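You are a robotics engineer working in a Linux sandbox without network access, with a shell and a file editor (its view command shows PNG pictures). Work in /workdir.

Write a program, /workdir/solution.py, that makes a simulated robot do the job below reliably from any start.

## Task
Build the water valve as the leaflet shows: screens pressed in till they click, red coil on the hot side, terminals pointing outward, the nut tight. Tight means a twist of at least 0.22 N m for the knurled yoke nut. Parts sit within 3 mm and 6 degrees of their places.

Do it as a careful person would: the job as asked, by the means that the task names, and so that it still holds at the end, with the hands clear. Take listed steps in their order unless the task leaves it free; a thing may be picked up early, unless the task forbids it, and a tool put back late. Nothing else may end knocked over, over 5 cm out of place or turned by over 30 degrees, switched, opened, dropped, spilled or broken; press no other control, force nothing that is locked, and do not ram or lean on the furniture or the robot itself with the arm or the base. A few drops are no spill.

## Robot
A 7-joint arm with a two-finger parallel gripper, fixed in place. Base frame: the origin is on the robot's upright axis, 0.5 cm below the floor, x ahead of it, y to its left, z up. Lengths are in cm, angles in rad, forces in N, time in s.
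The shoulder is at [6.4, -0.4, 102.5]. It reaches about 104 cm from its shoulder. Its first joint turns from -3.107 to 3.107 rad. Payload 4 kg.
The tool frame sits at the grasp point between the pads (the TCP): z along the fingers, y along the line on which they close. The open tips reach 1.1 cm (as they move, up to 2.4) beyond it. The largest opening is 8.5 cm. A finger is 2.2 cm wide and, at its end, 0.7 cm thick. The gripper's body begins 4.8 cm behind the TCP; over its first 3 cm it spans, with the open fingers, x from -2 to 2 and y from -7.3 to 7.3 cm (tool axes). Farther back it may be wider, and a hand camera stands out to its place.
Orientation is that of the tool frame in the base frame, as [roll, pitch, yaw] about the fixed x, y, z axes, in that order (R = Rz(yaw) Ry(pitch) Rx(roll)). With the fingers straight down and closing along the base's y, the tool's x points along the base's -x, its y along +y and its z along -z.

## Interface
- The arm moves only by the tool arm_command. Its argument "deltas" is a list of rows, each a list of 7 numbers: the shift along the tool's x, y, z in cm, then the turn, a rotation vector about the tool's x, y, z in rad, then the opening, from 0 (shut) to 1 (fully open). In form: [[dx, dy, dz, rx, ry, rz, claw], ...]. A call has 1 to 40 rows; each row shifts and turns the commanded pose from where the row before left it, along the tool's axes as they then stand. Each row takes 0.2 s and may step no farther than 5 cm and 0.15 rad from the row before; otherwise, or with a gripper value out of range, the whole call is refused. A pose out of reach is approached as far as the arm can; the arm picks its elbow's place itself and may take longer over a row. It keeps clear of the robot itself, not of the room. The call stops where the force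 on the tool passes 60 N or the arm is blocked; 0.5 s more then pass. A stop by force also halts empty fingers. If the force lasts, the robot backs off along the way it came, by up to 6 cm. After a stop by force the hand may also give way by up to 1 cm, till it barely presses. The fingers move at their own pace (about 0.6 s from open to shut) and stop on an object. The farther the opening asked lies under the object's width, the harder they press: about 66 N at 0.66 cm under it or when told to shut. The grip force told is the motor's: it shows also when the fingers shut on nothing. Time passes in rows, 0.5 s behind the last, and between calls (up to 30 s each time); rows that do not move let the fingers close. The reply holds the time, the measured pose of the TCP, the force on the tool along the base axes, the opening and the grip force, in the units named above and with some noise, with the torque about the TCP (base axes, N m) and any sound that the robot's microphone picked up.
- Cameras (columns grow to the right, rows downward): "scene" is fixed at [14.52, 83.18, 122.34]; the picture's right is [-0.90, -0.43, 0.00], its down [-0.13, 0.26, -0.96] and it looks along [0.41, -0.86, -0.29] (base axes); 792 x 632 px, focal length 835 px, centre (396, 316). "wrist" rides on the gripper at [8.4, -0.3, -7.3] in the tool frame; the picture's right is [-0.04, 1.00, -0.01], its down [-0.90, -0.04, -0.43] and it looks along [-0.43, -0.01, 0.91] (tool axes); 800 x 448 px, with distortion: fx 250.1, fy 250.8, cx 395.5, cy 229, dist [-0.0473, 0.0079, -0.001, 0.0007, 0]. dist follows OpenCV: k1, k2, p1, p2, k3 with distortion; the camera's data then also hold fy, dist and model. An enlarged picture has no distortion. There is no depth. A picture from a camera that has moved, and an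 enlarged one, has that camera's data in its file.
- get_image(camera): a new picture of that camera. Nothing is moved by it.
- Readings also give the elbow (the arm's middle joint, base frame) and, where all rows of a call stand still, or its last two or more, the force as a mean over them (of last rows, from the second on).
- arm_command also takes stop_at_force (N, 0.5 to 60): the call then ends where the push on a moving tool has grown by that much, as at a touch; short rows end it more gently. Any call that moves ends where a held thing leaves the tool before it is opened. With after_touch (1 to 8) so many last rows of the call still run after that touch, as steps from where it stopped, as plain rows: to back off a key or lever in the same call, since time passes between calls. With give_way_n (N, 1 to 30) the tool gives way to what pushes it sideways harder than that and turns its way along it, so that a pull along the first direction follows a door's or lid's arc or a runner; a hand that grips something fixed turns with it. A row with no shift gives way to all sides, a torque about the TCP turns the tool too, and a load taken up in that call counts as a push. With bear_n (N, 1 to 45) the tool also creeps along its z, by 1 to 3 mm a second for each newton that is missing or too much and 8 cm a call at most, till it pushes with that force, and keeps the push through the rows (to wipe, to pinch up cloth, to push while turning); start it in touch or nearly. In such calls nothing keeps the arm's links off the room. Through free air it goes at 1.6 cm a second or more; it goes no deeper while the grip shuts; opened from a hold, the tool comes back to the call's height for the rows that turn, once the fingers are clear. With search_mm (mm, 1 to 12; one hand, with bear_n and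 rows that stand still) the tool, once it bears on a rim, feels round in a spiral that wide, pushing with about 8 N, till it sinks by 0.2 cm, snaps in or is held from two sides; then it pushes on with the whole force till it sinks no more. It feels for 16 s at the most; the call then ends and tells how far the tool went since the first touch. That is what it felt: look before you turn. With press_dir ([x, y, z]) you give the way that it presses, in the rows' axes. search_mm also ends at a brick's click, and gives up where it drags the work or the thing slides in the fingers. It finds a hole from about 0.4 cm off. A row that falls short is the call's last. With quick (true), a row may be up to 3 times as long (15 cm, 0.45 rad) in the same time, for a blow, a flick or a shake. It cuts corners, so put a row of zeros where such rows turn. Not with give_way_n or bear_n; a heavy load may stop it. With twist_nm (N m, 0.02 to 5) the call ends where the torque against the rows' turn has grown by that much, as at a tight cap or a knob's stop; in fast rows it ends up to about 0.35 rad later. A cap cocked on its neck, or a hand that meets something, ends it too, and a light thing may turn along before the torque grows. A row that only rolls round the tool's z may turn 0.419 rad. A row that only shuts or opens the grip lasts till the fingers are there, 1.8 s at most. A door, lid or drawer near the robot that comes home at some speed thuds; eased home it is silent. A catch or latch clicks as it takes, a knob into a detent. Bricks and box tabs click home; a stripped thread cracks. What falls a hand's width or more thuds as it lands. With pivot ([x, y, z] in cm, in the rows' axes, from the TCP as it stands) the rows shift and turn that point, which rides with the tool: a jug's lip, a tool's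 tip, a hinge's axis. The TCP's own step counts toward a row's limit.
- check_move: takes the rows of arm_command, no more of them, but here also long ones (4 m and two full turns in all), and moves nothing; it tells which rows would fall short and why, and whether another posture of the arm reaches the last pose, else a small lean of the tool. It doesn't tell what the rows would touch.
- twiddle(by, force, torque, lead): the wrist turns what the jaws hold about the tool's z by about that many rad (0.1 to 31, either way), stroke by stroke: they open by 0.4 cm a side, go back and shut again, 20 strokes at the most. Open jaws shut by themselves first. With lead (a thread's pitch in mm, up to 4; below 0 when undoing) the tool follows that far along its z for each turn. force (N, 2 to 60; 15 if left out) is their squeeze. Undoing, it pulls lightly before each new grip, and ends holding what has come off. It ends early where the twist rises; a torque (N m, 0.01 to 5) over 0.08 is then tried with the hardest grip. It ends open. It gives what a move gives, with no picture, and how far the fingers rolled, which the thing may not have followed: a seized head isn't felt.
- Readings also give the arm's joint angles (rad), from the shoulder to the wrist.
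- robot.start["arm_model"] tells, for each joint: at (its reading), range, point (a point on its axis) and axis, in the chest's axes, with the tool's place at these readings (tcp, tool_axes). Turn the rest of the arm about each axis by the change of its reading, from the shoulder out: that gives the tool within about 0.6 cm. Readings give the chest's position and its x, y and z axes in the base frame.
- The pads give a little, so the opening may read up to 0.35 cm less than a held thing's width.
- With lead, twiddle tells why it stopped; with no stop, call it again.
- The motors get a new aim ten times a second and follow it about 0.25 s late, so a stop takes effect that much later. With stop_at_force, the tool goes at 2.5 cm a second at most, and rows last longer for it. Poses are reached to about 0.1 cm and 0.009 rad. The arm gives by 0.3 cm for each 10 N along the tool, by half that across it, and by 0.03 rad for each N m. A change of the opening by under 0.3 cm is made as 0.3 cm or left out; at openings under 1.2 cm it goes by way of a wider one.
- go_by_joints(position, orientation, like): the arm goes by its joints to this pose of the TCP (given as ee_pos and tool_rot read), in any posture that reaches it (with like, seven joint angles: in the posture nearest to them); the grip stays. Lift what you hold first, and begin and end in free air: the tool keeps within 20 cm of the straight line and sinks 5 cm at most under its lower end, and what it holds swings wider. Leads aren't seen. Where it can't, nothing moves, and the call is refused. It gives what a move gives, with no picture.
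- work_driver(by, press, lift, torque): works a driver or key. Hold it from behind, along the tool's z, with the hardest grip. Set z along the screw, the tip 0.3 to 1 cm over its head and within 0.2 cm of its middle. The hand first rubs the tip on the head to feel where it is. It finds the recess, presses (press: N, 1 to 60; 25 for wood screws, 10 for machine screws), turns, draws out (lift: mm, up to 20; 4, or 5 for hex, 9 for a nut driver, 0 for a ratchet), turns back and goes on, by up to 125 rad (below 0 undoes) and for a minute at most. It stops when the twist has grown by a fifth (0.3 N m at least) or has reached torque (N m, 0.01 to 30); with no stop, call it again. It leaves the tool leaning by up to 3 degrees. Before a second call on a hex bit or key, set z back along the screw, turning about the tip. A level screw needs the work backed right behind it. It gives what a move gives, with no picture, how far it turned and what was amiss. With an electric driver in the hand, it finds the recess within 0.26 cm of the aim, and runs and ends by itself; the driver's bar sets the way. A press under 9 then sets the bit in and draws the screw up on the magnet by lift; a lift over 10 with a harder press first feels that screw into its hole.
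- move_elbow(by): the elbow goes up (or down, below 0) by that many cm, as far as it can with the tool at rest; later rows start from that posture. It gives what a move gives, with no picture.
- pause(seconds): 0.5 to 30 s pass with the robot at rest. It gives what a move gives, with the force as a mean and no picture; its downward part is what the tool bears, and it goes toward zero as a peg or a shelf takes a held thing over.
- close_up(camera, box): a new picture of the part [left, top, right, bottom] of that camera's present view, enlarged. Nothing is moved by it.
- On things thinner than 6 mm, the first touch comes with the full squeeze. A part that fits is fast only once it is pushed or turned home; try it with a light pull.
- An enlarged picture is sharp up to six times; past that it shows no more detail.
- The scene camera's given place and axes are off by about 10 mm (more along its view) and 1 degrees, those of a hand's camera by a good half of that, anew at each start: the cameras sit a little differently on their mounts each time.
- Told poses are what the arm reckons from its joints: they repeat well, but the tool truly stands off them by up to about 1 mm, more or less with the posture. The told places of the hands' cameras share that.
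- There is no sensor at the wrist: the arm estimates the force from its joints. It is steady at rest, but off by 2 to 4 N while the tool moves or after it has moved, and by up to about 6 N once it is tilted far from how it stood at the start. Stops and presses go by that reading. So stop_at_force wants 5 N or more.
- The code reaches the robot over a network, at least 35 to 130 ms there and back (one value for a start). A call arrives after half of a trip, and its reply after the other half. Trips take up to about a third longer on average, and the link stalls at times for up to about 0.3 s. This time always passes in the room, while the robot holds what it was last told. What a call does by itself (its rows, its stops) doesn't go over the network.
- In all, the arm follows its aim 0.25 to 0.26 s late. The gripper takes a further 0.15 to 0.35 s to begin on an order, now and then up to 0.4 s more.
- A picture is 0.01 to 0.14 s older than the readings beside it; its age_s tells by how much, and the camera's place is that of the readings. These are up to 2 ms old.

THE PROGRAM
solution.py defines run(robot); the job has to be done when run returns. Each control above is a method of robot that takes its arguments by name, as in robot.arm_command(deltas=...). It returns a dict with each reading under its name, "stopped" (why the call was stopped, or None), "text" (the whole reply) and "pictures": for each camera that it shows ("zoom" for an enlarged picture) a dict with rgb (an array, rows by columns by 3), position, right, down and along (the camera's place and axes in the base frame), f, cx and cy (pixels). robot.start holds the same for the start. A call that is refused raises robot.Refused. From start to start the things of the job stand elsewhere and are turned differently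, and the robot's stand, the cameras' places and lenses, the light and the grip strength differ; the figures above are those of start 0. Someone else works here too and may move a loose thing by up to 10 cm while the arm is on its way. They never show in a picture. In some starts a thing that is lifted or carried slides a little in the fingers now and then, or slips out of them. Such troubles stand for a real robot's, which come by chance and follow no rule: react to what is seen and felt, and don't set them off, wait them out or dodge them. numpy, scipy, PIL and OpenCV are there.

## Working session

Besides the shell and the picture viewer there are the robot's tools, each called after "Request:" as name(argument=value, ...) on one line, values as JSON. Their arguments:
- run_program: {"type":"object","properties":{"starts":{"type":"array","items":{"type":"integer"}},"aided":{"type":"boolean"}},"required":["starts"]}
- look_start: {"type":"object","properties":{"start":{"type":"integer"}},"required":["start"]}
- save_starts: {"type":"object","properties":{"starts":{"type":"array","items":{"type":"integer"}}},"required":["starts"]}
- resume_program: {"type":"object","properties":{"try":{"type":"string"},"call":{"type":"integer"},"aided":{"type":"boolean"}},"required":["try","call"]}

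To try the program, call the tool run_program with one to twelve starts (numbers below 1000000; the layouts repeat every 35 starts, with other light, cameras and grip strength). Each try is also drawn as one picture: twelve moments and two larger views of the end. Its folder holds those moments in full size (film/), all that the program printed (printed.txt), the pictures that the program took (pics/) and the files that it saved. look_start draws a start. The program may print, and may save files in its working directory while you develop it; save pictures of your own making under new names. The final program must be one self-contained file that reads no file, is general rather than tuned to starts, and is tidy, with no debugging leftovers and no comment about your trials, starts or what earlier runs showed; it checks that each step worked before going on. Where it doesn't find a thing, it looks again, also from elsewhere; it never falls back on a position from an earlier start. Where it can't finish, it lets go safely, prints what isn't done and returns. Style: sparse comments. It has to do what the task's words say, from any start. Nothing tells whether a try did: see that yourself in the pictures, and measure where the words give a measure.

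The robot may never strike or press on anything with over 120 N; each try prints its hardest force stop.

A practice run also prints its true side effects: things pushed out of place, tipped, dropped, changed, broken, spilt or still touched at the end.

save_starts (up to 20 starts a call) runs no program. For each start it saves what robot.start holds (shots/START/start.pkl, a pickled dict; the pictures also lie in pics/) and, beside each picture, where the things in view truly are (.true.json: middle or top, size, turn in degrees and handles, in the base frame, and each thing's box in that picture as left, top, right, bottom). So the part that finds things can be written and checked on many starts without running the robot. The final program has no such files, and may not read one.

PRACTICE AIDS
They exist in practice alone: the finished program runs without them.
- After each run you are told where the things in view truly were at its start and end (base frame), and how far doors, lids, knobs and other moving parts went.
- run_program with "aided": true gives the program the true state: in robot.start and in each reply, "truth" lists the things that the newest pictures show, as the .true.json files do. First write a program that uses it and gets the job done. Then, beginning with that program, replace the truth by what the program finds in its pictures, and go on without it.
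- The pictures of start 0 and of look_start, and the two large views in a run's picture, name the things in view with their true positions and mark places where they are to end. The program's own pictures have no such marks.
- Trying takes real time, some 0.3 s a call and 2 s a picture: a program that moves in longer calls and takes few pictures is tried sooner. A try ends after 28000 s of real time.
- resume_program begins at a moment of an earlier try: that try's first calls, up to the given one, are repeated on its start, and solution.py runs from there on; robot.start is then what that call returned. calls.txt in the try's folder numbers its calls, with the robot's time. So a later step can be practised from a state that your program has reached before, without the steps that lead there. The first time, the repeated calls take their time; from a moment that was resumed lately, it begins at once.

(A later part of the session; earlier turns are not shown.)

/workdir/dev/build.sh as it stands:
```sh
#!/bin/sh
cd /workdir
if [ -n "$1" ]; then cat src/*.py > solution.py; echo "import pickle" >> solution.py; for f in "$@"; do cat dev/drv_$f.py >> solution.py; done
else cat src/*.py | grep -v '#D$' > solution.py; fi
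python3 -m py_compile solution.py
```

```bash
cd /workdir; cat > tmp/unused.py <<'E'
import ast,collections,re
s=open('solution.py').read();t=ast.parse(s)
words=collections.Counter()
for n in ast.walk(t):
    if isinstance(n,ast.Name) and isinstance(n.ctx,ast.Load): words[n.id]+=1
    if isinstance(n,ast.Attribute) and isinstance(n.ctx,ast.Load): words[n.attr]+=1
for n in ast.walk(t):
    if isinstance(n,(ast.FunctionDef,ast.ClassDef)) and words[n.name]==0 and not n.name.startswith('__'): print('unused def',n.name,n.lineno)
    if isinstance(n,ast.Attribute) and isinstance(n.ctx,ast.Store) and words[n.attr]==0: print('unused attr',n.attr,n.lineno)
    if isinstance(n,(ast.Import,ast.ImportFrom)):
        for a in n.names:
            if words[a.asname or a.name]==0: print('unused import',a.name)
for n in t.body:
    if isinstance(n,ast.Assign):
        for m in ast.walk(n):
            if isinstance(m,ast.Name) and isinstance(m.ctx,ast.Store) and words[m.id]==0: print('unused global',m.id)
for f in ast.walk(t):
    if isinstance(f,ast.FunctionDef):
        loads={m.id for m in ast.walk(f) if isinstance(m,ast.Name) and isinstance(m.ctx,ast.Load)}
        for m in ast.walk(f):
            if isinstance(m,ast.Name) and isinstance(m.ctx,ast.Store) and m.id not in loads and m.id!='_': print('unused local',f.name,m.id,m.lineno)
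        for a in f.args.args:
            if a.arg not in loads and a.arg!='self': print('unused arg',f.name,a.arg)
print(max(len(l) for l in s.splitlines()))
E
python3 tmp/unused.py; sed -n 1,20p solution.py; sed -n 279,520p solution.py
```

```text
unused def run 1830
132
"""Builds the water valve: screens, diaphragms, plungers, guides, coils, yoke, nut. Lengths in cm."""
import itertools
from collections import Counter, defaultdict
from contextlib import suppress
from functools import cached_property, lru_cache

import cv2
import numpy as np
from numpy.linalg import inv, norm
from scipy import ndimage
from scipy.spatial.transform import Rotation

PI = np.pi
UP = np.array([0., 0., 1.])


class Failed(Exception):
    """A step did not work; it may be tried again."""


# ---------------------------------------------------------------- pictures

class View:
    """A picture and the told pose of its camera."""

    def __init__(self, picture):
        self.rgb = np.ascontiguousarray(picture['rgb'], np.uint8)
        self.size = np.array(self.rgb.shape[1::-1])
        self.focal = np.array([picture['f'], picture.get('fy', picture['f'])], float)
        self.centre = np.array([picture['cx'], picture['cy']], float)
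        self.dist = np.array(picture.get('dist', np.zeros(5)), float)
        axes = np.array([picture['right'], picture['down'], picture['along']], float).T
        self.told = frame(picture['position'], Rotation.from_matrix(axes).as_rotvec())
        self.pose, self.covers = self.told, []

    def pixels(self, points):
        """Pixels of points that are given in the camera's frame."""
        depth = np.maximum(points[..., 2], .1)
        x, y = np.clip(points[..., 0] / depth, -4, 4), np.clip(points[..., 1] / depth, -4, 4)
        if self.dist.any():
            k1, k2, p1, p2, k3 = self.dist
            rr = x * x + y * y
            gain = np.maximum(1 + rr * (k1 + rr * (k2 + rr * k3)), .7)
            x, y = (x * gain + 2 * p1 * x * y + p2 * (rr + 2 * x * x),
                    y * gain + 2 * p2 * x * y + p1 * (rr + 2 * y * y))
        return np.stack([x, y], -1) * self.focal + self.centre

    def project(self, points):
        return self.pixels(apply(inv(self.pose), points))

    def inside(self, uv, margin=0):
        return ((uv >= margin) & (uv <= self.size - 1 - margin)).all(-1)

    @property
    @lru_cache(9)
    def log(self):
        return np.log(cv2.GaussianBlur(self.rgb.astype(np.float32), (0, 0), .7) + 25)

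    @property
    @lru_cache(3)
    def colours(self):
        """For each colour class a map from 0 to 1. The table is the picture's main green-blue tint."""
        soft = cv2.GaussianBlur(self.rgb.astype(np.float32), (0, 0), .6 if self.dist.any() else 1.2)
        red, green, blue = np.moveaxis(np.log(soft + 8), -1, 0)
        cool, cold, light = green - red, blue - green, soft[..., 1:].max(-1)
        likely = (cool > .16) & (cold > -.8 * cool) & (cold < .7 * cool) & (light > 40)
        if likely.mean() < .01:
            likely = cool >= np.percentile(cool, 99)
        a, b = max(np.median(cool[likely]), .2), np.median(cold[likely])
        tint, bluer = (a * cool + b * cold) / (a * a + b * b), (a * cold - b * cool) / np.hypot(a, b)
        dim = min(.62 * np.percentile(light[likely], 15), 48)
        maps = {
            'table': ramp(tint, .48, .72) * ramp(bluer, .3, .2) * ramp(bluer, -.22, -.12) * ramp(light, .8 * dim, 1.1 * dim),
            'yellow': ramp(cold - .3 * min(b, 0), -.22, -.4) * ramp(cool + .6 * cold, .1, -.05) * ramp(cool - cold, -.3, -.1),
            'red': ramp(cool, -.25, -.45) * ramp(cool - cold, -.15, -.35),
            'blue': ramp(bluer, .19, .29) * ramp(cold, .2, .32) * ramp(cool, -.15, 0)}
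        maps['grey'] = np.clip(1 - sum(maps.values()), 0, 1)
        dark = ramp(np.log((light + 8) / (np.percentile(light[likely], 75) + 8)), 0, -1.6)
        maps['black'] = maps['grey'] * (.45 + .55 * dark) + .15 * maps['table'] * dark
        return {name: m.astype(np.float32) for name, m in maps.items()}

    def sample(self, image, points):
        uv = self.project(points)
        u, v = np.moveaxis(np.clip(np.round(uv), 0, self.size - 1).astype(int), -1, 0)
        return (image[v, u].T * self.inside(uv).T).T

    @property
    @lru_cache(3)
    def grain(self):
        """The direction of the edge at each pixel, as a complex number of twice the angle."""
        z = ((cv2.Sobel(self.log, -1, 1, 0) + 1j * cv2.Sobel(self.log, -1, 0, 1)) ** 2).sum(-1)
        return (z / (np.abs(z) + .3 ** 2)).astype(np.complex64)

    def best_overlay(self, uv, normals, reach, step):
        """Shifts, turns and scales an outline as a whole to where it lies best on the edges."""
        grain = cv2.GaussianBlur(self.grain.view(np.float32).reshape(*self.grain.shape, 2), (0, 0), .7 * step)
        grain = np.pad(grain[..., 0] + 1j * grain[..., 1], 1)
        line = np.arange(-int(reach / step), int(reach / step) + 1) * step
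        shifts = (line[:, None] + 1j * line).ravel()
        points, every = uv @ (1, 1j), len(uv) // 250 + 1
        middle, facing = points.mean(), (normals @ (1, -1j))[::every] ** 2
        notch = 1.2 * step / max(np.std(points), step)
        sizes, turns = (np.arange(-int(most / notch), int(most / notch) + 1) * notch for most in (.14, .05))
        best = (-np.inf, points)
        for factor in np.exp(sizes[:, None] + 1j * turns).ravel():
            if abs(factor - 1) * np.std(points) < .5 * reach:
                moved = middle + (points - middle) * factor
                at = moved[::every] + shifts[:, None]
                u, v = (np.clip(a + 1.5, 0, n + 1).astype(int) for a, n in zip((at.real, at.imag), self.size))
                scores = (grain[v, u] @ facing).real * (1 - .15 * np.abs(shifts / reach) ** 2)
                best = max(best, (scores.max(), moved + shifts[scores.argmax()]), key=lambda b: b[0])
        return np.c_[best[1].real, best[1].imag]

    def nearest_edges(self, uv, normals, reach):
        """Distance along each normal to the likeliest edge, and how clear that edge is."""
        step = max(.5, reach / 10)
        offsets = np.arange(-26, 27) * step
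        sideways = np.linspace(-1, 1, 5)[:, None, None, None] * (2 + step) * (normals[:, ::-1] * (1, -1))[:, None]
        grid = (uv[:, None] + offsets[:, None] * normals[:, None] + sideways).astype(np.float32)
        profile = cv2.remap(self.log, grid.reshape(-1, len(offsets), 2), None, cv2.INTER_LINEAR,
                            borderMode=cv2.BORDER_REPLICATE).reshape(5, len(uv), -1, 3).mean(0)
        slope = ndimage.gaussian_filter1d(profile, 1., axis=1, order=1, mode='nearest')
        strength = norm(slope - .5 * slope.mean(-1, keepdims=True), axis=-1) / min(step, 1.)
        clear = strength ** 2 / (strength ** 2 + .025 ** 2)
        peak = strength >= ndimage.maximum_filter1d(strength, 3, axis=1)
        merit = peak * clear * strength ** .25 * np.exp(-.5 * (offsets / reach) ** 2)
        rows, best = np.arange(len(uv)), merit[:, 1:-1].argmax(1) + 1
        a, b, c = (strength[rows, best + k] for k in (-1, 0, 1))
        fine = np.clip((a - c) / np.minimum(2 * (a - 2 * b + c), -1e-9), -.5, .5)
        return offsets[best] + fine * step, clear[rows, best] * (merit[rows, best] > 0)


def outline(view, shape, M, covers=()):
    """The visible edge points of a shape that M puts in the camera's frame, their pixels and normals."""
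    points, tangents = shape.edges(inv(M)[:3, 3])
    uv = view.pixels(apply(M, points))
    keep = view.inside(uv, 3)
    for cover, C in covers:
        keep &= ~cover.hides(apply(inv(C) @ M, points), inv(C)[:3, 3])
    points, tangents, uv = points[keep], tangents[keep], uv[keep]
    along = unit(view.pixels(apply(M, points + .01 * tangents)) - uv)
    return points, uv, along[:, ::-1] * (1, -1)


def fit(scene, spread, reaches=(.15, .1, .06, .04, .025, .02), start=None):
    """Adjusts x till the shapes of scene(x), a list of (view, shape, M, covers), lie on the pictures' edges.

    spread is how far each entry of x may lie from zero, reaches how far edges are sought in each round.
    Gives x and, for each item, the share of edges found.
    """
    spread = np.array(spread, float)
    free = np.flatnonzero(spread)
    x = np.zeros(len(spread)) if start is None else np.array(start, float)
    for reach in reaches:
        matches, weights, widths, shares = [], [], [], []
        for view, shape, M, covers in scene(x):
            points, uv, normals = outline(view, shape, M, covers)
            offset = clear = np.zeros(0)
            zoom = width = 1.
            if len(points):
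                zoom = view.focal[0] / max(apply(M, points)[:, 2].mean(), 1.)
                width = max(1.5, reach * zoom)
                offset, clear = view.nearest_edges(uv, normals, width)
                if reach > .25:
                    offset = ((view.best_overlay(uv, normals, width, max(.09 * zoom, 1.)) - uv) * normals).sum(1)
                    clear = np.ones(len(uv))
            matches.append((points, uv + offset[:, None] * normals, normals / zoom))
            weights.append(clear)
            widths.append(np.full(len(points), .7 * width / zoom))
            shares.append((np.sqrt(clear) * (np.abs(offset) < width)).sum() / max(len(points), 12))

        def misses(x):
            return np.concatenate([((view.pixels(apply(M, points)) - goal) * normals).sum(1)
                                   for (view, _, M, _), (points, goal, normals) in zip(scene(x), matches)])

        weights, widths, miss = np.concatenate(weights), np.concatenate(widths), misses(x)
        J = np.array([(misses(x + 1e-4 * np.eye(len(x))[i]) - miss) / 1e-4 for i in free]).T
        change = np.zeros(len(free))
        for soften in (4, 2, 1, 1):
            w = weights / (1 + ((miss + J @ change) / widths / soften) ** 2) ** 2 / (3 * widths) ** 2
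            change = -np.linalg.solve((J.T * w) @ J + np.diag(spread[free] ** -2.),
                                      (J.T * w) @ miss + x[free] / spread[free] ** 2)
        x[free] += change
    return x, np.array(shares)


def edge_match(view, shape, M, covers=()):
    """For each visible point of a shape's outline, how well an edge in the picture follows it; 1 at best."""
    _, uv, normals = outline(view, shape, M, covers)
    leeway = max(1., .025 * view.focal[0] / max(M[2, 3], 1.))
    at = np.round(uv + leeway * np.linspace(-1, 1, 5)[:, None, None] * normals)
    u, v = np.clip(at, 0, view.size - 1).astype(int).T
    return (view.grain[v, u].T * (normals @ (1, -1j)) ** 2).real.max(0)


def silhouette(shape, to_pixels, size):
    """Weights that give the mean inside a shape's silhouette less the mean just outside it."""
    mask = np.zeros((size, size), np.uint8)
    for hull in shape.hulls:
        cv2.fillConvexPoly(mask, cv2.convexHull(np.int32(np.round(16 * to_pixels(hull)))), 1, shift=4)
    border = cv2.dilate(mask, np.ones((7, 7), np.uint8)) - mask
    return np.float32(mask / mask.sum() - border / max(border.sum(), 1))


class Patch:
    """A small, coarse cut-out of a view round a thing, for matching the thing's colour and outline."""
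    SIZE = 57

    def __init__(self, view, thing, reach=0.):
        self.view = view
        off = apply(inv(view.pose), thing.middle)
        self.step = thing.radius * view.focal[0] * norm(off) / off[2] ** 2 / 24
        self.margin = int(24 * reach / thing.radius)
        self.corner = view.project(thing.middle) - self.SIZE // 2 * self.step
        layers = np.dstack([view.colours[thing.shape.colour], view.grain.real, view.grain.imag])
        size, fine = self.SIZE + 2 * self.margin, int(self.step) + 1
        origin = self.corner - (self.margin + .5 - .5 / fine) * self.step
        layers = cv2.warpAffine(layers, np.c_[np.eye(2) * self.step / fine, origin], (size * fine,) * 2,
                                flags=cv2.INTER_LINEAR | cv2.WARP_INVERSE_MAP)
        self.layers = cv2.resize(layers, (size, size), interpolation=cv2.INTER_AREA)
        self.layers[..., 1:] = cv2.GaussianBlur(self.layers, (0, 0), .9)[..., 1:] * max(1, .55 * self.step)

    def to_pixels(self, thing):
        return lambda points: (self.view.project(apply(thing.frame, points)) - self.corner) / self.step

    def known(self, others, floor):
        """Mask of the known things that stand above the floor and, if the floor is one of them, of all beside it."""
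        above, level = np.zeros((2, *self.layers.shape[:2]), np.uint8)
        for other in others:
            for hull in other.shape.hulls:
                height = apply(other.frame, hull)[:, 2].max() - floor
                corners = cv2.convexHull(np.int32(self.to_pixels(other)(hull) + self.margin + .5))
                if height > -.2:
                    cv2.fillConvexPoly(above if height > .2 else level, corners, 1)
        return cv2.dilate(above | (level.max() - level), np.ones((5, 5), np.uint8)) > 0

    def wipe_out(self, others, floor):
        known = self.known(others, floor)
        if not known.all():
            self.layers[known] = np.median(self.layers[~known, 0]), 0, 0
        return self

    def pattern(self, thing):
        grain = np.zeros((self.SIZE,) * 2, complex)
        _, uv, normals = outline(self.view, thing.shape, inv(self.view.pose) @ thing.frame)
        u, v = np.clip(np.round((uv - self.corner) / self.step), 0, self.SIZE - 1).astype(int).T
        np.add.at(grain, (v, u), (normals @ (1, 1j)) ** 2 / max(len(uv), 20))
        return np.float32(np.dstack([silhouette(thing.shape, self.to_pixels(thing), self.SIZE), grain.real, grain.imag]))

    def contrast(self, thing):
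        return (self.pattern(thing) * self.layers)[..., 0].sum()

    def borrowed(self, thing, others):
        """The share of a thing's outline that lies on known things."""
        return norm(self.pattern(thing)[self.known(others, thing.bottom), 1:], axis=1).sum()

    def matches(self, turned, shifts):
        """How well each turn of the thing matches at each of these shifts."""
        at = np.float32((self.view.project(turned[0].middle + shifts) - self.corner) / self.step + self.margin - self.SIZE // 2)
        return np.array([cv2.remap(cv2.matchTemplate(self.layers, self.pattern(thing), cv2.TM_CCORR), at, None, cv2.INTER_LINEAR)
                         for thing in turned])
```

```bash
cd /workdir && cp solution.py tmp/final_v1.py && md5sum solution.py; df -h /workdir | tail -1; free -m
```

```text
0b461d72d8b873ee3ba86687e091b51c  solution.py
/dev/vda        252G   11G   71G  14% /
               total        used        free      shared  buff/cache   available
Mem:            3983         313        3717          13         152        3670
Swap:              0           0           0
```

Request:
run_program(starts=[3011,3012,3014,3017,3018,3022,3026,3032,3038,3039], aided=false)

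```text
start 3011: the program ran to its end; ended at 952 s after 500 calls; force stops 0; side effects: none; picture: runs/032_start3011/film.png
truly, at the start (base frame, cm): diaphragm middle [53.2, 26.0, 70.7], turned 156.0 degrees; plunger middle [46.8, 7.0, 71.6], turned 157.0 degrees; plunger guide middle [41.9, 21.1, 72.5], turned -108.0 degrees; red coil middle [45.3, 13.9, 71.2], turned 111.0 degrees; diaphragm middle [81.5, 21.7, 70.7], turned -77.0 degrees; plunger middle [46.2, 3.0, 71.6], turned 63.0 degrees; plunger guide middle [70.1, 5.4, 72.5], turned -132.0 degrees; blue coil middle [42.0, -15.5, 71.2], turned 23.0 degrees; coil yoke middle [44.8, -8.5, 70.5], turned -20.0 degrees; inlet screen middle [69.9, 18.0, 70.9], turned -46.0 degrees; inlet screen middle [51.3, -16.5, 70.9], turned 174.0 degrees; knurled yoke nut middle [54.6, -23.6, 71.1], turned 21.0 degrees; lid middle [65.8, 37.2, 80.8], turned 55.0 degrees
truly, at the end (base frame, cm): plunger guide middle [64.1, -8.9, 75.6], turned 128.0 degrees; red coil middle [64.5, -2.6, 76.0], turned 86.0 degrees; plunger guide middle [64.4, -3.3, 75.6], turned -2.0 degrees; blue coil middle [64.1, -9.6, 76.0], turned -94.0 degrees; coil yoke middle [64.2, -6.1, 77.7], turned 87.0 degrees; inlet screen middle [59.2, -8.5, 75.0], turned -95.0 degrees; inlet screen middle [59.7, -3.0, 75.0], turned -95.0 degrees; knurled yoke nut middle [64.3, -6.1, 78.6], turned -18.0 degrees; plunger rack middle [46.5, 5.0, 70.6], turned -99.0 degrees

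start 3012: the program ran to its end; ended at 917 s after 466 calls; force stops 0; side effects: none; picture: runs/032_start3012/film.png
truly, at the start (base frame, cm): diaphragm middle [61.4, 33.2, 76.1], turned -78.0 degrees; plunger middle [52.8, 36.0, 77.1], turned -71.0 degrees; plunger guide middle [66.6, 29.2, 78.1], turned -145.0 degrees; red coil middle [50.3, 11.4, 76.6], turned 146.0 degrees; diaphragm middle [55.2, 54.9, 76.1], turned 171.0 degrees; plunger middle [51.9, 32.1, 77.1], turned -5.0 degrees; plunger guide middle [55.0, 25.0, 78.1], turned -108.0 degrees; blue coil middle [71.7, 0.2, 76.6], turned 61.0 degrees; coil yoke middle [59.2, 3.5, 75.9], turned -68.0 degrees; inlet screen middle [71.9, 31.9, 76.3], turned -160.0 degrees; inlet screen middle [56.6, 13.0, 76.3], turned 117.0 degrees; knurled yoke nut middle [47.0, 19.1, 76.6], turned -110.0 degrees; lid middle [68.4, -24.5, 86.4], turned -22.0 degrees; stain powder tub middle [68.4, -24.5, 80.9], turned -22.0 degrees
truly, at the end (base frame, cm): plunger guide middle [67.7, 17.2, 81.3], turned -69.0 degrees; red coil middle [67.7, 17.8, 81.8], turned 91.0 degrees; plunger guide middle [67.6, 11.8, 81.3], turned 132.0 degrees; blue coil middle [67.7, 11.1, 81.8], turned -89.0 degrees; coil yoke middle [67.6, 14.5, 83.6], turned 90.0 degrees; inlet screen middle [62.9, 11.8, 80.7], turned 90.0 degrees; inlet screen middle [63.0, 17.2, 80.7], turned -90.0 degrees; knurled yoke nut middle [67.7, 14.5, 84.6], turned -39.0 degrees; plunger rack middle [52.4, 34.1, 76.0], turned -103.0 degrees

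start 3014: the program ran to its end; ended at 924 s after 466 calls; force stops 0; side effects: none; picture: runs/032_start3014/film.png
truly, at the start (base frame, cm): diaphragm middle [72.9, 19.4, 66.5], turned 98.0 degrees; plunger middle [61.5, 27.3, 67.5], turned -98.0 degrees; plunger guide middle [71.3, 18.1, 68.4], turned -92.0 degrees; red coil middle [55.2, 18.4, 67.0], turned -31.0 degrees; diaphragm middle [55.0, 5.1, 66.5], turned 71.0 degrees; plunger middle [63.0, 23.4, 67.5], turned 56.0 degrees; plunger guide middle [73.7, 23.9, 68.4], turned 91.0 degrees; blue coil middle [68.9, -10.2, 67.0], turned 175.0 degrees; coil yoke middle [77.8, -17.5, 66.2], turned 146.0 degrees; inlet screen middle [56.6, 29.7, 66.7], turned -145.0 degrees; inlet screen middle [61.4, -3.3, 66.7], turned -154.0 degrees; knurled yoke nut middle [77.6, 28.2, 66.9], turned -140.0 degrees
truly, at the end (base frame, cm): plunger guide middle [73.6, 10.4, 71.6], turned -12.0 degrees; red coil middle [73.5, 11.1, 72.1], turned 96.0 degrees; diaphragm middle [74.1, 4.8, 69.5], turned 15.0 degrees; plunger guide middle [74.1, 4.7, 71.6], turned -9.0 degrees; blue coil middle [74.2, 3.9, 72.1], turned -84.0 degrees; coil yoke middle [73.9, 7.6, 73.9], turned -84.0 degrees; inlet screen middle [69.2, 4.3, 71.0], turned 95.0 degrees; inlet screen middle [68.6, 9.9, 71.0], turned -84.0 degrees; knurled yoke nut middle [73.8, 7.6, 74.8], turned -21.0 degrees; plunger rack middle [62.2, 25.4, 66.4], turned -70.0 degrees

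start 3017: the program ran to its end; ended at 926 s after 466 calls; force stops 0; side effects: none; picture: runs/032_start3017/film.png
truly, at the start (base frame, cm): diaphragm middle [38.8, 16.5, 80.6], turned -144.0 degrees; plunger middle [33.0, 38.0, 81.6], turned -77.0 degrees; plunger guide middle [4.1, 32.2, 82.6], turned 108.0 degrees; red coil middle [30.3, 56.3, 81.1], turned 103.0 degrees; diaphragm middle [43.4, 10.3, 80.6], turned 77.0 degrees; plunger middle [34.0, 33.1, 81.6], turned -65.0 degrees; plunger guide middle [45.4, 42.9, 82.6], turned -173.0 degrees; blue coil middle [68.4, 9.7, 81.1], turned -125.0 degrees; coil yoke middle [31.4, 14.8, 80.3], turned 130.0 degrees; inlet screen middle [72.1, 7.2, 80.8], turned -112.0 degrees; inlet screen middle [51.2, 38.9, 80.8], turned 5.0 degrees; knurled yoke nut middle [37.1, 1.9, 81.1], turned 170.0 degrees; oil can middle [65.8, -15.9, 89.8], turned -159.0 degrees
truly, at the end (base frame, cm): plunger guide middle [54.6, 20.0, 86.0], turned -25.0 degrees; red coil middle [48.9, 25.3, 86.5], turned 137.0 degrees; plunger guide middle [49.6, 24.8, 86.0], turned -81.0 degrees; blue coil middle [55.3, 19.4, 86.5], turned -43.0 degrees; coil yoke middle [52.1, 22.4, 88.4], turned -43.0 degrees; inlet screen middle [50.5, 15.7, 85.4], turned 137.0 degrees; inlet screen middle [45.5, 20.3, 85.4], turned 137.0 degrees; knurled yoke nut middle [52.1, 22.4, 89.4], turned -28.0 degrees; plunger rack middle [33.5, 35.6, 80.5], turned -79.0 degrees

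start 3018: the program ran to its end; ended at 530 s after 282 calls; force stops 0; side effects: inlet screen on the floor; inlet screen was dropped, not set down; picture: runs/032_start3018/film.png
truly, at the start (base frame, cm): diaphragm middle [46.2, 39.1, 74.6], turned 97.0 degrees; plunger middle [64.5, 21.6, 75.6], turned 108.0 degrees; plunger guide middle [43.1, 10.1, 76.5], turned -167.0 degrees; red coil middle [54.3, -4.6, 75.5], turned -178.0 degrees; diaphragm middle [92.1, 18.3, 74.6], turned -91.0 degrees; plunger middle [68.0, 18.5, 75.6], turned -65.0 degrees; plunger guide middle [52.3, 25.3, 76.5], turned 10.0 degrees; blue coil middle [56.9, 22.7, 75.1], turned 149.0 degrees; coil yoke middle [58.9, -29.7, 74.4], turned -75.0 degrees; inlet screen middle [46.7, -0.5, 74.8], turned 56.0 degrees; inlet screen middle [57.1, 16.5, 74.8], turned 57.0 degrees; knurled yoke nut middle [51.8, -13.7, 75.0], turned 179.0 degrees; plunger rack middle [66.3, 20.0, 74.5], turned -41.0 degrees; valve leaflet middle [81.8, -10.3, 88.0], turned -94.0 degrees
truly, at the end (base frame, cm): diaphragm middle [46.2, 39.1, 74.6], turned 97.0 degrees; plunger middle [64.5, 21.6, 75.6], turned 108.0 degrees; plunger guide middle [43.1, 10.1, 76.5], turned -167.0 degrees; red coil middle [54.3, -4.6, 75.5], turned -178.0 degrees; diaphragm middle [92.1, 18.3, 74.6], turned -91.0 degrees; plunger middle [68.0, 18.5, 75.6], turned -65.0 degrees; plunger guide middle [52.3, 25.3, 76.5], turned 10.0 degrees; blue coil middle [56.9, 22.7, 75.1], turned 149.0 degrees; coil yoke middle [58.9, -29.7, 74.4], turned -75.0 degrees; inlet screen middle [59.3, 1.0, 79.1], turned 86.0 degrees; knurled yoke nut middle [51.8, -13.7, 75.0], turned 179.0 degrees
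Stopped: the screen is out of reach. Not done: screen, diaphragm, diaphragm, plunger, plunger, guide, guide, red coil, blue coil, yoke, nut

start 3022: the program ran to its end; ended at 950 s after 517 calls; force stops 0; side effects: none; picture: runs/032_start3022/film.png
truly, at the start (base frame, cm): diaphragm middle [55.1, 34.9, 68.2], turned 37.0 degrees; plunger middle [68.6, 34.2, 69.1], turned 138.0 degrees; plunger guide middle [72.9, 1.8, 69.9], turned 30.0 degrees; red coil middle [60.1, 0.5, 68.6], turned 71.0 degrees; diaphragm middle [51.3, 17.1, 68.2], turned 159.0 degrees; plunger middle [69.6, 30.0, 69.1], turned -176.0 degrees; plunger guide middle [51.9, 12.3, 69.9], turned 34.0 degrees; blue coil middle [54.2, 25.1, 68.6], turned -43.0 degrees; coil yoke middle [48.0, 8.0, 68.0], turned 4.0 degrees; inlet screen middle [46.4, 16.5, 68.4], turned 17.0 degrees; inlet screen middle [52.9, 1.4, 68.4], turned 171.0 degrees; knurled yoke nut middle [49.3, 28.1, 68.6], turned 127.0 degrees
truly, at the end (base frame, cm): diaphragm middle [67.0, 11.6, 70.9], turned -82.0 degrees; plunger guide middle [67.0, 11.6, 72.8], turned -86.0 degrees; red coil middle [66.6, 18.1, 73.2], turned 94.0 degrees; plunger guide middle [66.7, 17.5, 72.8], turned 113.0 degrees; blue coil middle [67.1, 10.9, 73.2], turned -86.0 degrees; coil yoke middle [66.8, 14.6, 74.8], turned 94.0 degrees; inlet screen middle [61.7, 17.2, 72.3], turned 93.0 degrees; inlet screen middle [62.0, 11.3, 72.3], turned 93.0 degrees; knurled yoke nut middle [66.9, 14.5, 75.7], turned 15.0 degrees

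start 3026: the program ran to its end; ended at 1162 s after 559 calls; force stops 0; side effects: none; picture: runs/032_start3026/film.png
truly, at the start (base frame, cm): diaphragm middle [42.2, 5.8, 74.4], turned -47.0 degrees; plunger middle [45.1, 19.4, 75.4], turned -103.0 degrees; plunger guide middle [47.8, 33.7, 76.3], turned -10.0 degrees; red coil middle [57.7, 27.2, 74.9], turned -96.0 degrees; diaphragm middle [47.9, -11.6, 74.4], turned -34.0 degrees; plunger middle [48.2, 15.6, 75.4], turned -90.0 degrees; plunger guide middle [53.7, -12.2, 76.3], turned -150.0 degrees; blue coil middle [48.6, 2.0, 74.9], turned 68.0 degrees; coil yoke middle [33.4, 9.3, 74.1], turned -97.0 degrees; inlet screen middle [68.9, -5.3, 74.6], turned 163.0 degrees; inlet screen middle [52.8, 10.5, 75.0], turned 35.0 degrees; knurled yoke nut middle [38.7, 51.3, 74.8], turned -65.0 degrees; plunger rack middle [46.6, 17.5, 74.3], turned -51.0 degrees
truly, at the end (base frame, cm): plunger guide middle [61.5, 14.8, 79.6], turned 39.0 degrees; red coil middle [61.4, 15.6, 80.1], turned 95.0 degrees; diaphragm middle [62.0, 8.2, 77.4], turned -84.0 degrees; plunger guide middle [61.9, 8.1, 79.6], turned 140.0 degrees; blue coil middle [62.0, 7.3, 80.1], turned -85.0 degrees; coil yoke middle [61.7, 11.4, 81.9], turned -85.0 degrees; inlet screen middle [56.2, 7.7, 79.0], turned 95.0 degrees; inlet screen middle [55.6, 14.3, 79.0], turned 95.0 degrees; knurled yoke nut middle [61.7, 11.5, 82.9], turned -95.0 degrees; plunger rack middle [46.6, 17.5, 74.3], turned -51.0 degrees

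start 3032: the program ran to its end; ended at 967 s after 490 calls; force stops 0; side effects: none; picture: runs/032_start3032/film.png
truly, at the start (base frame, cm): diaphragm middle [40.6, 33.0, 82.5], turned -118.0 degrees; plunger middle [52.0, 33.5, 83.5], turned 104.0 degrees; plunger guide middle [48.5, 15.0, 84.4], turned -74.0 degrees; red coil middle [73.5, 45.6, 83.0], turned -27.0 degrees; diaphragm middle [77.6, 27.1, 82.5], turned -42.0 degrees; plunger middle [53.0, 29.0, 83.5], turned 16.0 degrees; plunger guide middle [64.5, 27.9, 84.4], turned 180.0 degrees; blue coil middle [75.9, 14.3, 83.0], turned 155.0 degrees; coil yoke middle [49.6, -17.5, 82.3], turned 150.0 degrees; inlet screen middle [54.7, -9.1, 82.7], turned 18.0 degrees; inlet screen middle [57.0, 23.6, 82.7], turned -40.0 degrees; knurled yoke nut middle [48.5, -0.1, 82.9], turned 44.0 degrees; plunger rack middle [52.5, 31.3, 82.4], turned -77.0 degrees
truly, at the end (base frame, cm): diaphragm middle [67.6, 6.3, 85.4], turned 84.0 degrees; plunger guide middle [67.6, 6.3, 87.6], turned -180.0 degrees; red coil middle [67.8, 13.3, 88.0], turned 89.0 degrees; plunger guide middle [67.8, 12.6, 87.6], turned -121.0 degrees; blue coil middle [67.7, 5.5, 88.0], turned -91.0 degrees; coil yoke middle [67.7, 9.5, 89.8], turned -91.0 degrees; inlet screen middle [62.2, 6.4, 87.0], turned -91.0 degrees; inlet screen middle [62.4, 12.6, 87.0], turned 89.0 degrees; knurled yoke nut middle [67.7, 9.4, 90.7], turned 153.0 degrees; plunger rack middle [52.5, 31.3, 82.4], turned -77.0 degrees; wood stain tin middle [67.7, -19.6, 87.8], turned -154.0 degrees

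start 3038: the program ran to its end; ended at 1137 s after 601 calls; force stops 0; side effects: none; picture: runs/032_start3038/film.png
truly, at the start (base frame, cm): diaphragm middle [37.7, 68.4, 71.4], turned -43.0 degrees; plunger middle [37.3, 42.3, 72.3], turned -136.0 degrees; plunger guide middle [29.4, 16.4, 73.2], turned 7.0 degrees; red coil middle [46.0, 50.4, 71.8], turned -147.0 degrees; diaphragm middle [55.4, 45.2, 71.4], turned -128.0 degrees; plunger middle [39.8, 38.8, 72.3], turned 158.0 degrees; plunger guide middle [66.7, 26.1, 73.2], turned 109.0 degrees; blue coil middle [37.8, 20.0, 71.8], turned 123.0 degrees; coil yoke middle [49.7, 10.6, 71.1], turned -146.0 degrees; inlet screen middle [55.6, 9.5, 71.5], turned 7.0 degrees; inlet screen middle [65.1, 19.5, 71.5], turned 42.0 degrees; knurled yoke nut middle [29.5, 34.0, 71.8], turned 52.0 degrees; lid middle [31.3, 55.3, 85.6], turned -39.0 degrees; plunger rack middle [38.5, 40.6, 71.2], turned -54.0 degrees; penetrating oil can middle [31.3, 55.3, 78.5], turned -39.0 degrees
truly, at the end (base frame, cm): diaphragm middle [52.4, 30.1, 74.2], turned -128.0 degrees; plunger guide middle [52.4, 30.1, 76.4], turned -66.0 degrees; red coil middle [47.8, 34.6, 76.8], turned 137.0 degrees; plunger guide middle [48.2, 34.1, 76.4], turned -148.0 degrees; blue coil middle [52.9, 29.7, 76.8], turned -44.0 degrees; coil yoke middle [50.3, 32.2, 78.6], turned -43.0 degrees; inlet screen middle [48.9, 26.5, 75.8], turned -44.0 degrees; inlet screen middle [44.7, 30.5, 75.8], turned 136.0 degrees; knurled yoke nut middle [50.3, 32.1, 79.5], turned 37.0 degrees; lid middle [31.3, 55.3, 85.6], turned -39.0 degrees; plunger rack middle [38.5, 40.6, 71.2], turned -54.0 degrees; penetrating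 oil can middle [31.3, 55.3, 78.5], turned -39.0 degrees

start 3039: the program ran to its end; ended at 1011 s after 487 calls; force stops 0; side effects: none; picture: runs/032_start3039/film.png
truly, at the start (base frame, cm): diaphragm middle [89.0, -25.2, 75.5], turned -148.0 degrees; plunger middle [70.8, -32.5, 76.4], turned 6.0 degrees; plunger guide middle [47.4, -22.2, 77.3], turned 152.0 degrees; red coil middle [34.1, -35.1, 76.0], turned 125.0 degrees; diaphragm middle [62.9, -23.1, 75.5], turned -109.0 degrees; plunger middle [66.5, -32.7, 76.4], turned 116.0 degrees; plunger guide middle [40.3, -33.2, 77.3], turned -20.0 degrees; blue coil middle [66.7, -42.1, 76.0], turned -106.0 degrees; coil yoke middle [37.5, -67.0, 75.3], turned -27.0 degrees; inlet screen middle [74.6, -23.6, 75.7], turned 79.0 degrees; inlet screen middle [39.9, -49.9, 75.7], turned -83.0 degrees; knurled yoke nut middle [43.9, -27.1, 75.9], turned -129.0 degrees; plunger rack middle [68.6, -32.6, 75.4], turned -178.0 degrees
truly, at the end (base frame, cm): plunger guide middle [52.6, -42.3, 80.5], turned 43.0 degrees; red coil middle [57.6, -37.9, 80.9], turned 41.0 degrees; plunger guide middle [57.0, -38.4, 80.5], turned 65.0 degrees; blue coil middle [52.0, -42.7, 80.9], turned -139.0 degrees; coil yoke middle [54.8, -40.3, 82.6], turned 41.0 degrees; inlet screen middle [49.3, -38.3, 79.9], turned 41.0 degrees; inlet screen middle [53.7, -34.5, 79.9], turned 40.0 degrees; knurled yoke nut middle [54.8, -40.3, 83.5], turned -46.0 degrees
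```

```bash
cd /workdir; ls runs/032_start3018; ls runs/032_start3018/pics | wc -l; cut -c1-230 runs/032_start3018/calls.txt | sed -n 1,290p | grep -v "close_up\|get_image" | tail -120
```

```text
calls.txt
film
film.png
pics
printed.txt
solution.py
218
113 180.3 s arm_command
115 184.2 s arm_command
117 185.7 s arm_command
118 189.3 s arm_command
119 190.3 s arm_command
120 191.3 s arm_command
121 192.3 s arm_command
122 193.3 s arm_command
123 194.7 s arm_command
124 195.9 s arm_command
125 197.1 s arm_command
126 198.9 s arm_command
127 203.1 s arm_command
129 205.0 s arm_command
131 207.1 s arm_command
133 209.2 s arm_command
135 211.2 s arm_command
137 213.2 s arm_command
139 215.1 s arm_command
141 217.2 s arm_command
143 219.1 s arm_command
145 221.2 s arm_command
147 223.6 s arm_command
149 225.5 s arm_command
151 228.7 s arm_command
153 234.0 s arm_command
155 237.9 s arm_command
157 243.4 s arm_command
158 247.0 s arm_command
159 248.0 s arm_command
160 249.0 s arm_command
161 250.4 s arm_command
162 252.2 s arm_command
163 253.6 s arm_command
164 256.5 s arm_command
166 258.4 s arm_command
167 259.4 s arm_command
168 261.5 s arm_command
169 263.1 s arm_command
170 267.3 s arm_command
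171 269.0 s arm_command
172 270.8 s arm_command
173 272.0 s arm_command
174 273.4 s arm_command
175 275.2 s arm_command
177 279.9 s arm_command
179 283.7 s arm_command
181 288.6 s arm_command
182 292.2 s arm_command
183 293.2 s arm_command
184 294.6 s arm_command
185 296.4 s arm_command
186 297.7 s arm_command
187 298.9 s arm_command
188 300.3 s arm_command
189 302.1 s arm_command
190 305.6 s arm_command
192 307.7 s arm_command
194 309.8 s arm_command
196 311.8 s arm_command
198 313.9 s arm_command
200 315.8 s arm_command
202 318.0 s arm_command
204 320.1 s arm_command
206 322.2 s arm_command
208 324.1 s arm_command
210 326.5 s arm_command
212 328.4 s arm_command
214 331.6 s arm_command
216 337.5 s arm_command
218 346.7 s arm_command
220 350.9 s arm_command
222 355.1 s arm_command
224 390.2 s arm_command
226 394.1 s arm_command
228 397.5 s arm_command
230 402.3 s arm_command
233 410.3 s arm_command
235 417.4 s arm_command
237 425.4 s arm_command
239 429.6 s arm_command
241 435.7 s arm_command
243 439.6 s arm_command
245 444.6 s arm_command
247 449.5 s arm_command
248 450.5 s arm_command
249 452.3 s arm_command
250 454.6 s arm_command
251 455.6 s arm_command
252 457.4 s arm_command
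253 459.7 s arm_command
254 460.7 s arm_command
255 462.5 s arm_command
256 464.8 s arm_command
257 465.8 s arm_command
258 467.6 s arm_command
259 469.9 s arm_command
260 470.9 s arm_command
261 472.7 s arm_command
262 475.2 s arm_command
263 476.2 s arm_command
264 478.0 s arm_command
265 480.3 s arm_command
266 481.3 s arm_command
267 483.3 s arm_command
268 485.6 s arm_command
269 486.6 s arm_command
270 492.9 s arm_command
271 493.9 s arm_command
272 499.9 s arm_command
273 500.8 s arm_command
274 501.9 s arm_command
275 502.9 s arm_command
276 511.7 s arm_command
277 519.5 s arm_command
278 520.3 s arm_command
279 521.1 s arm_command
280 523.9 s arm_command
281 529.1 s go_by_joints
282 530.2 s arm_command
```

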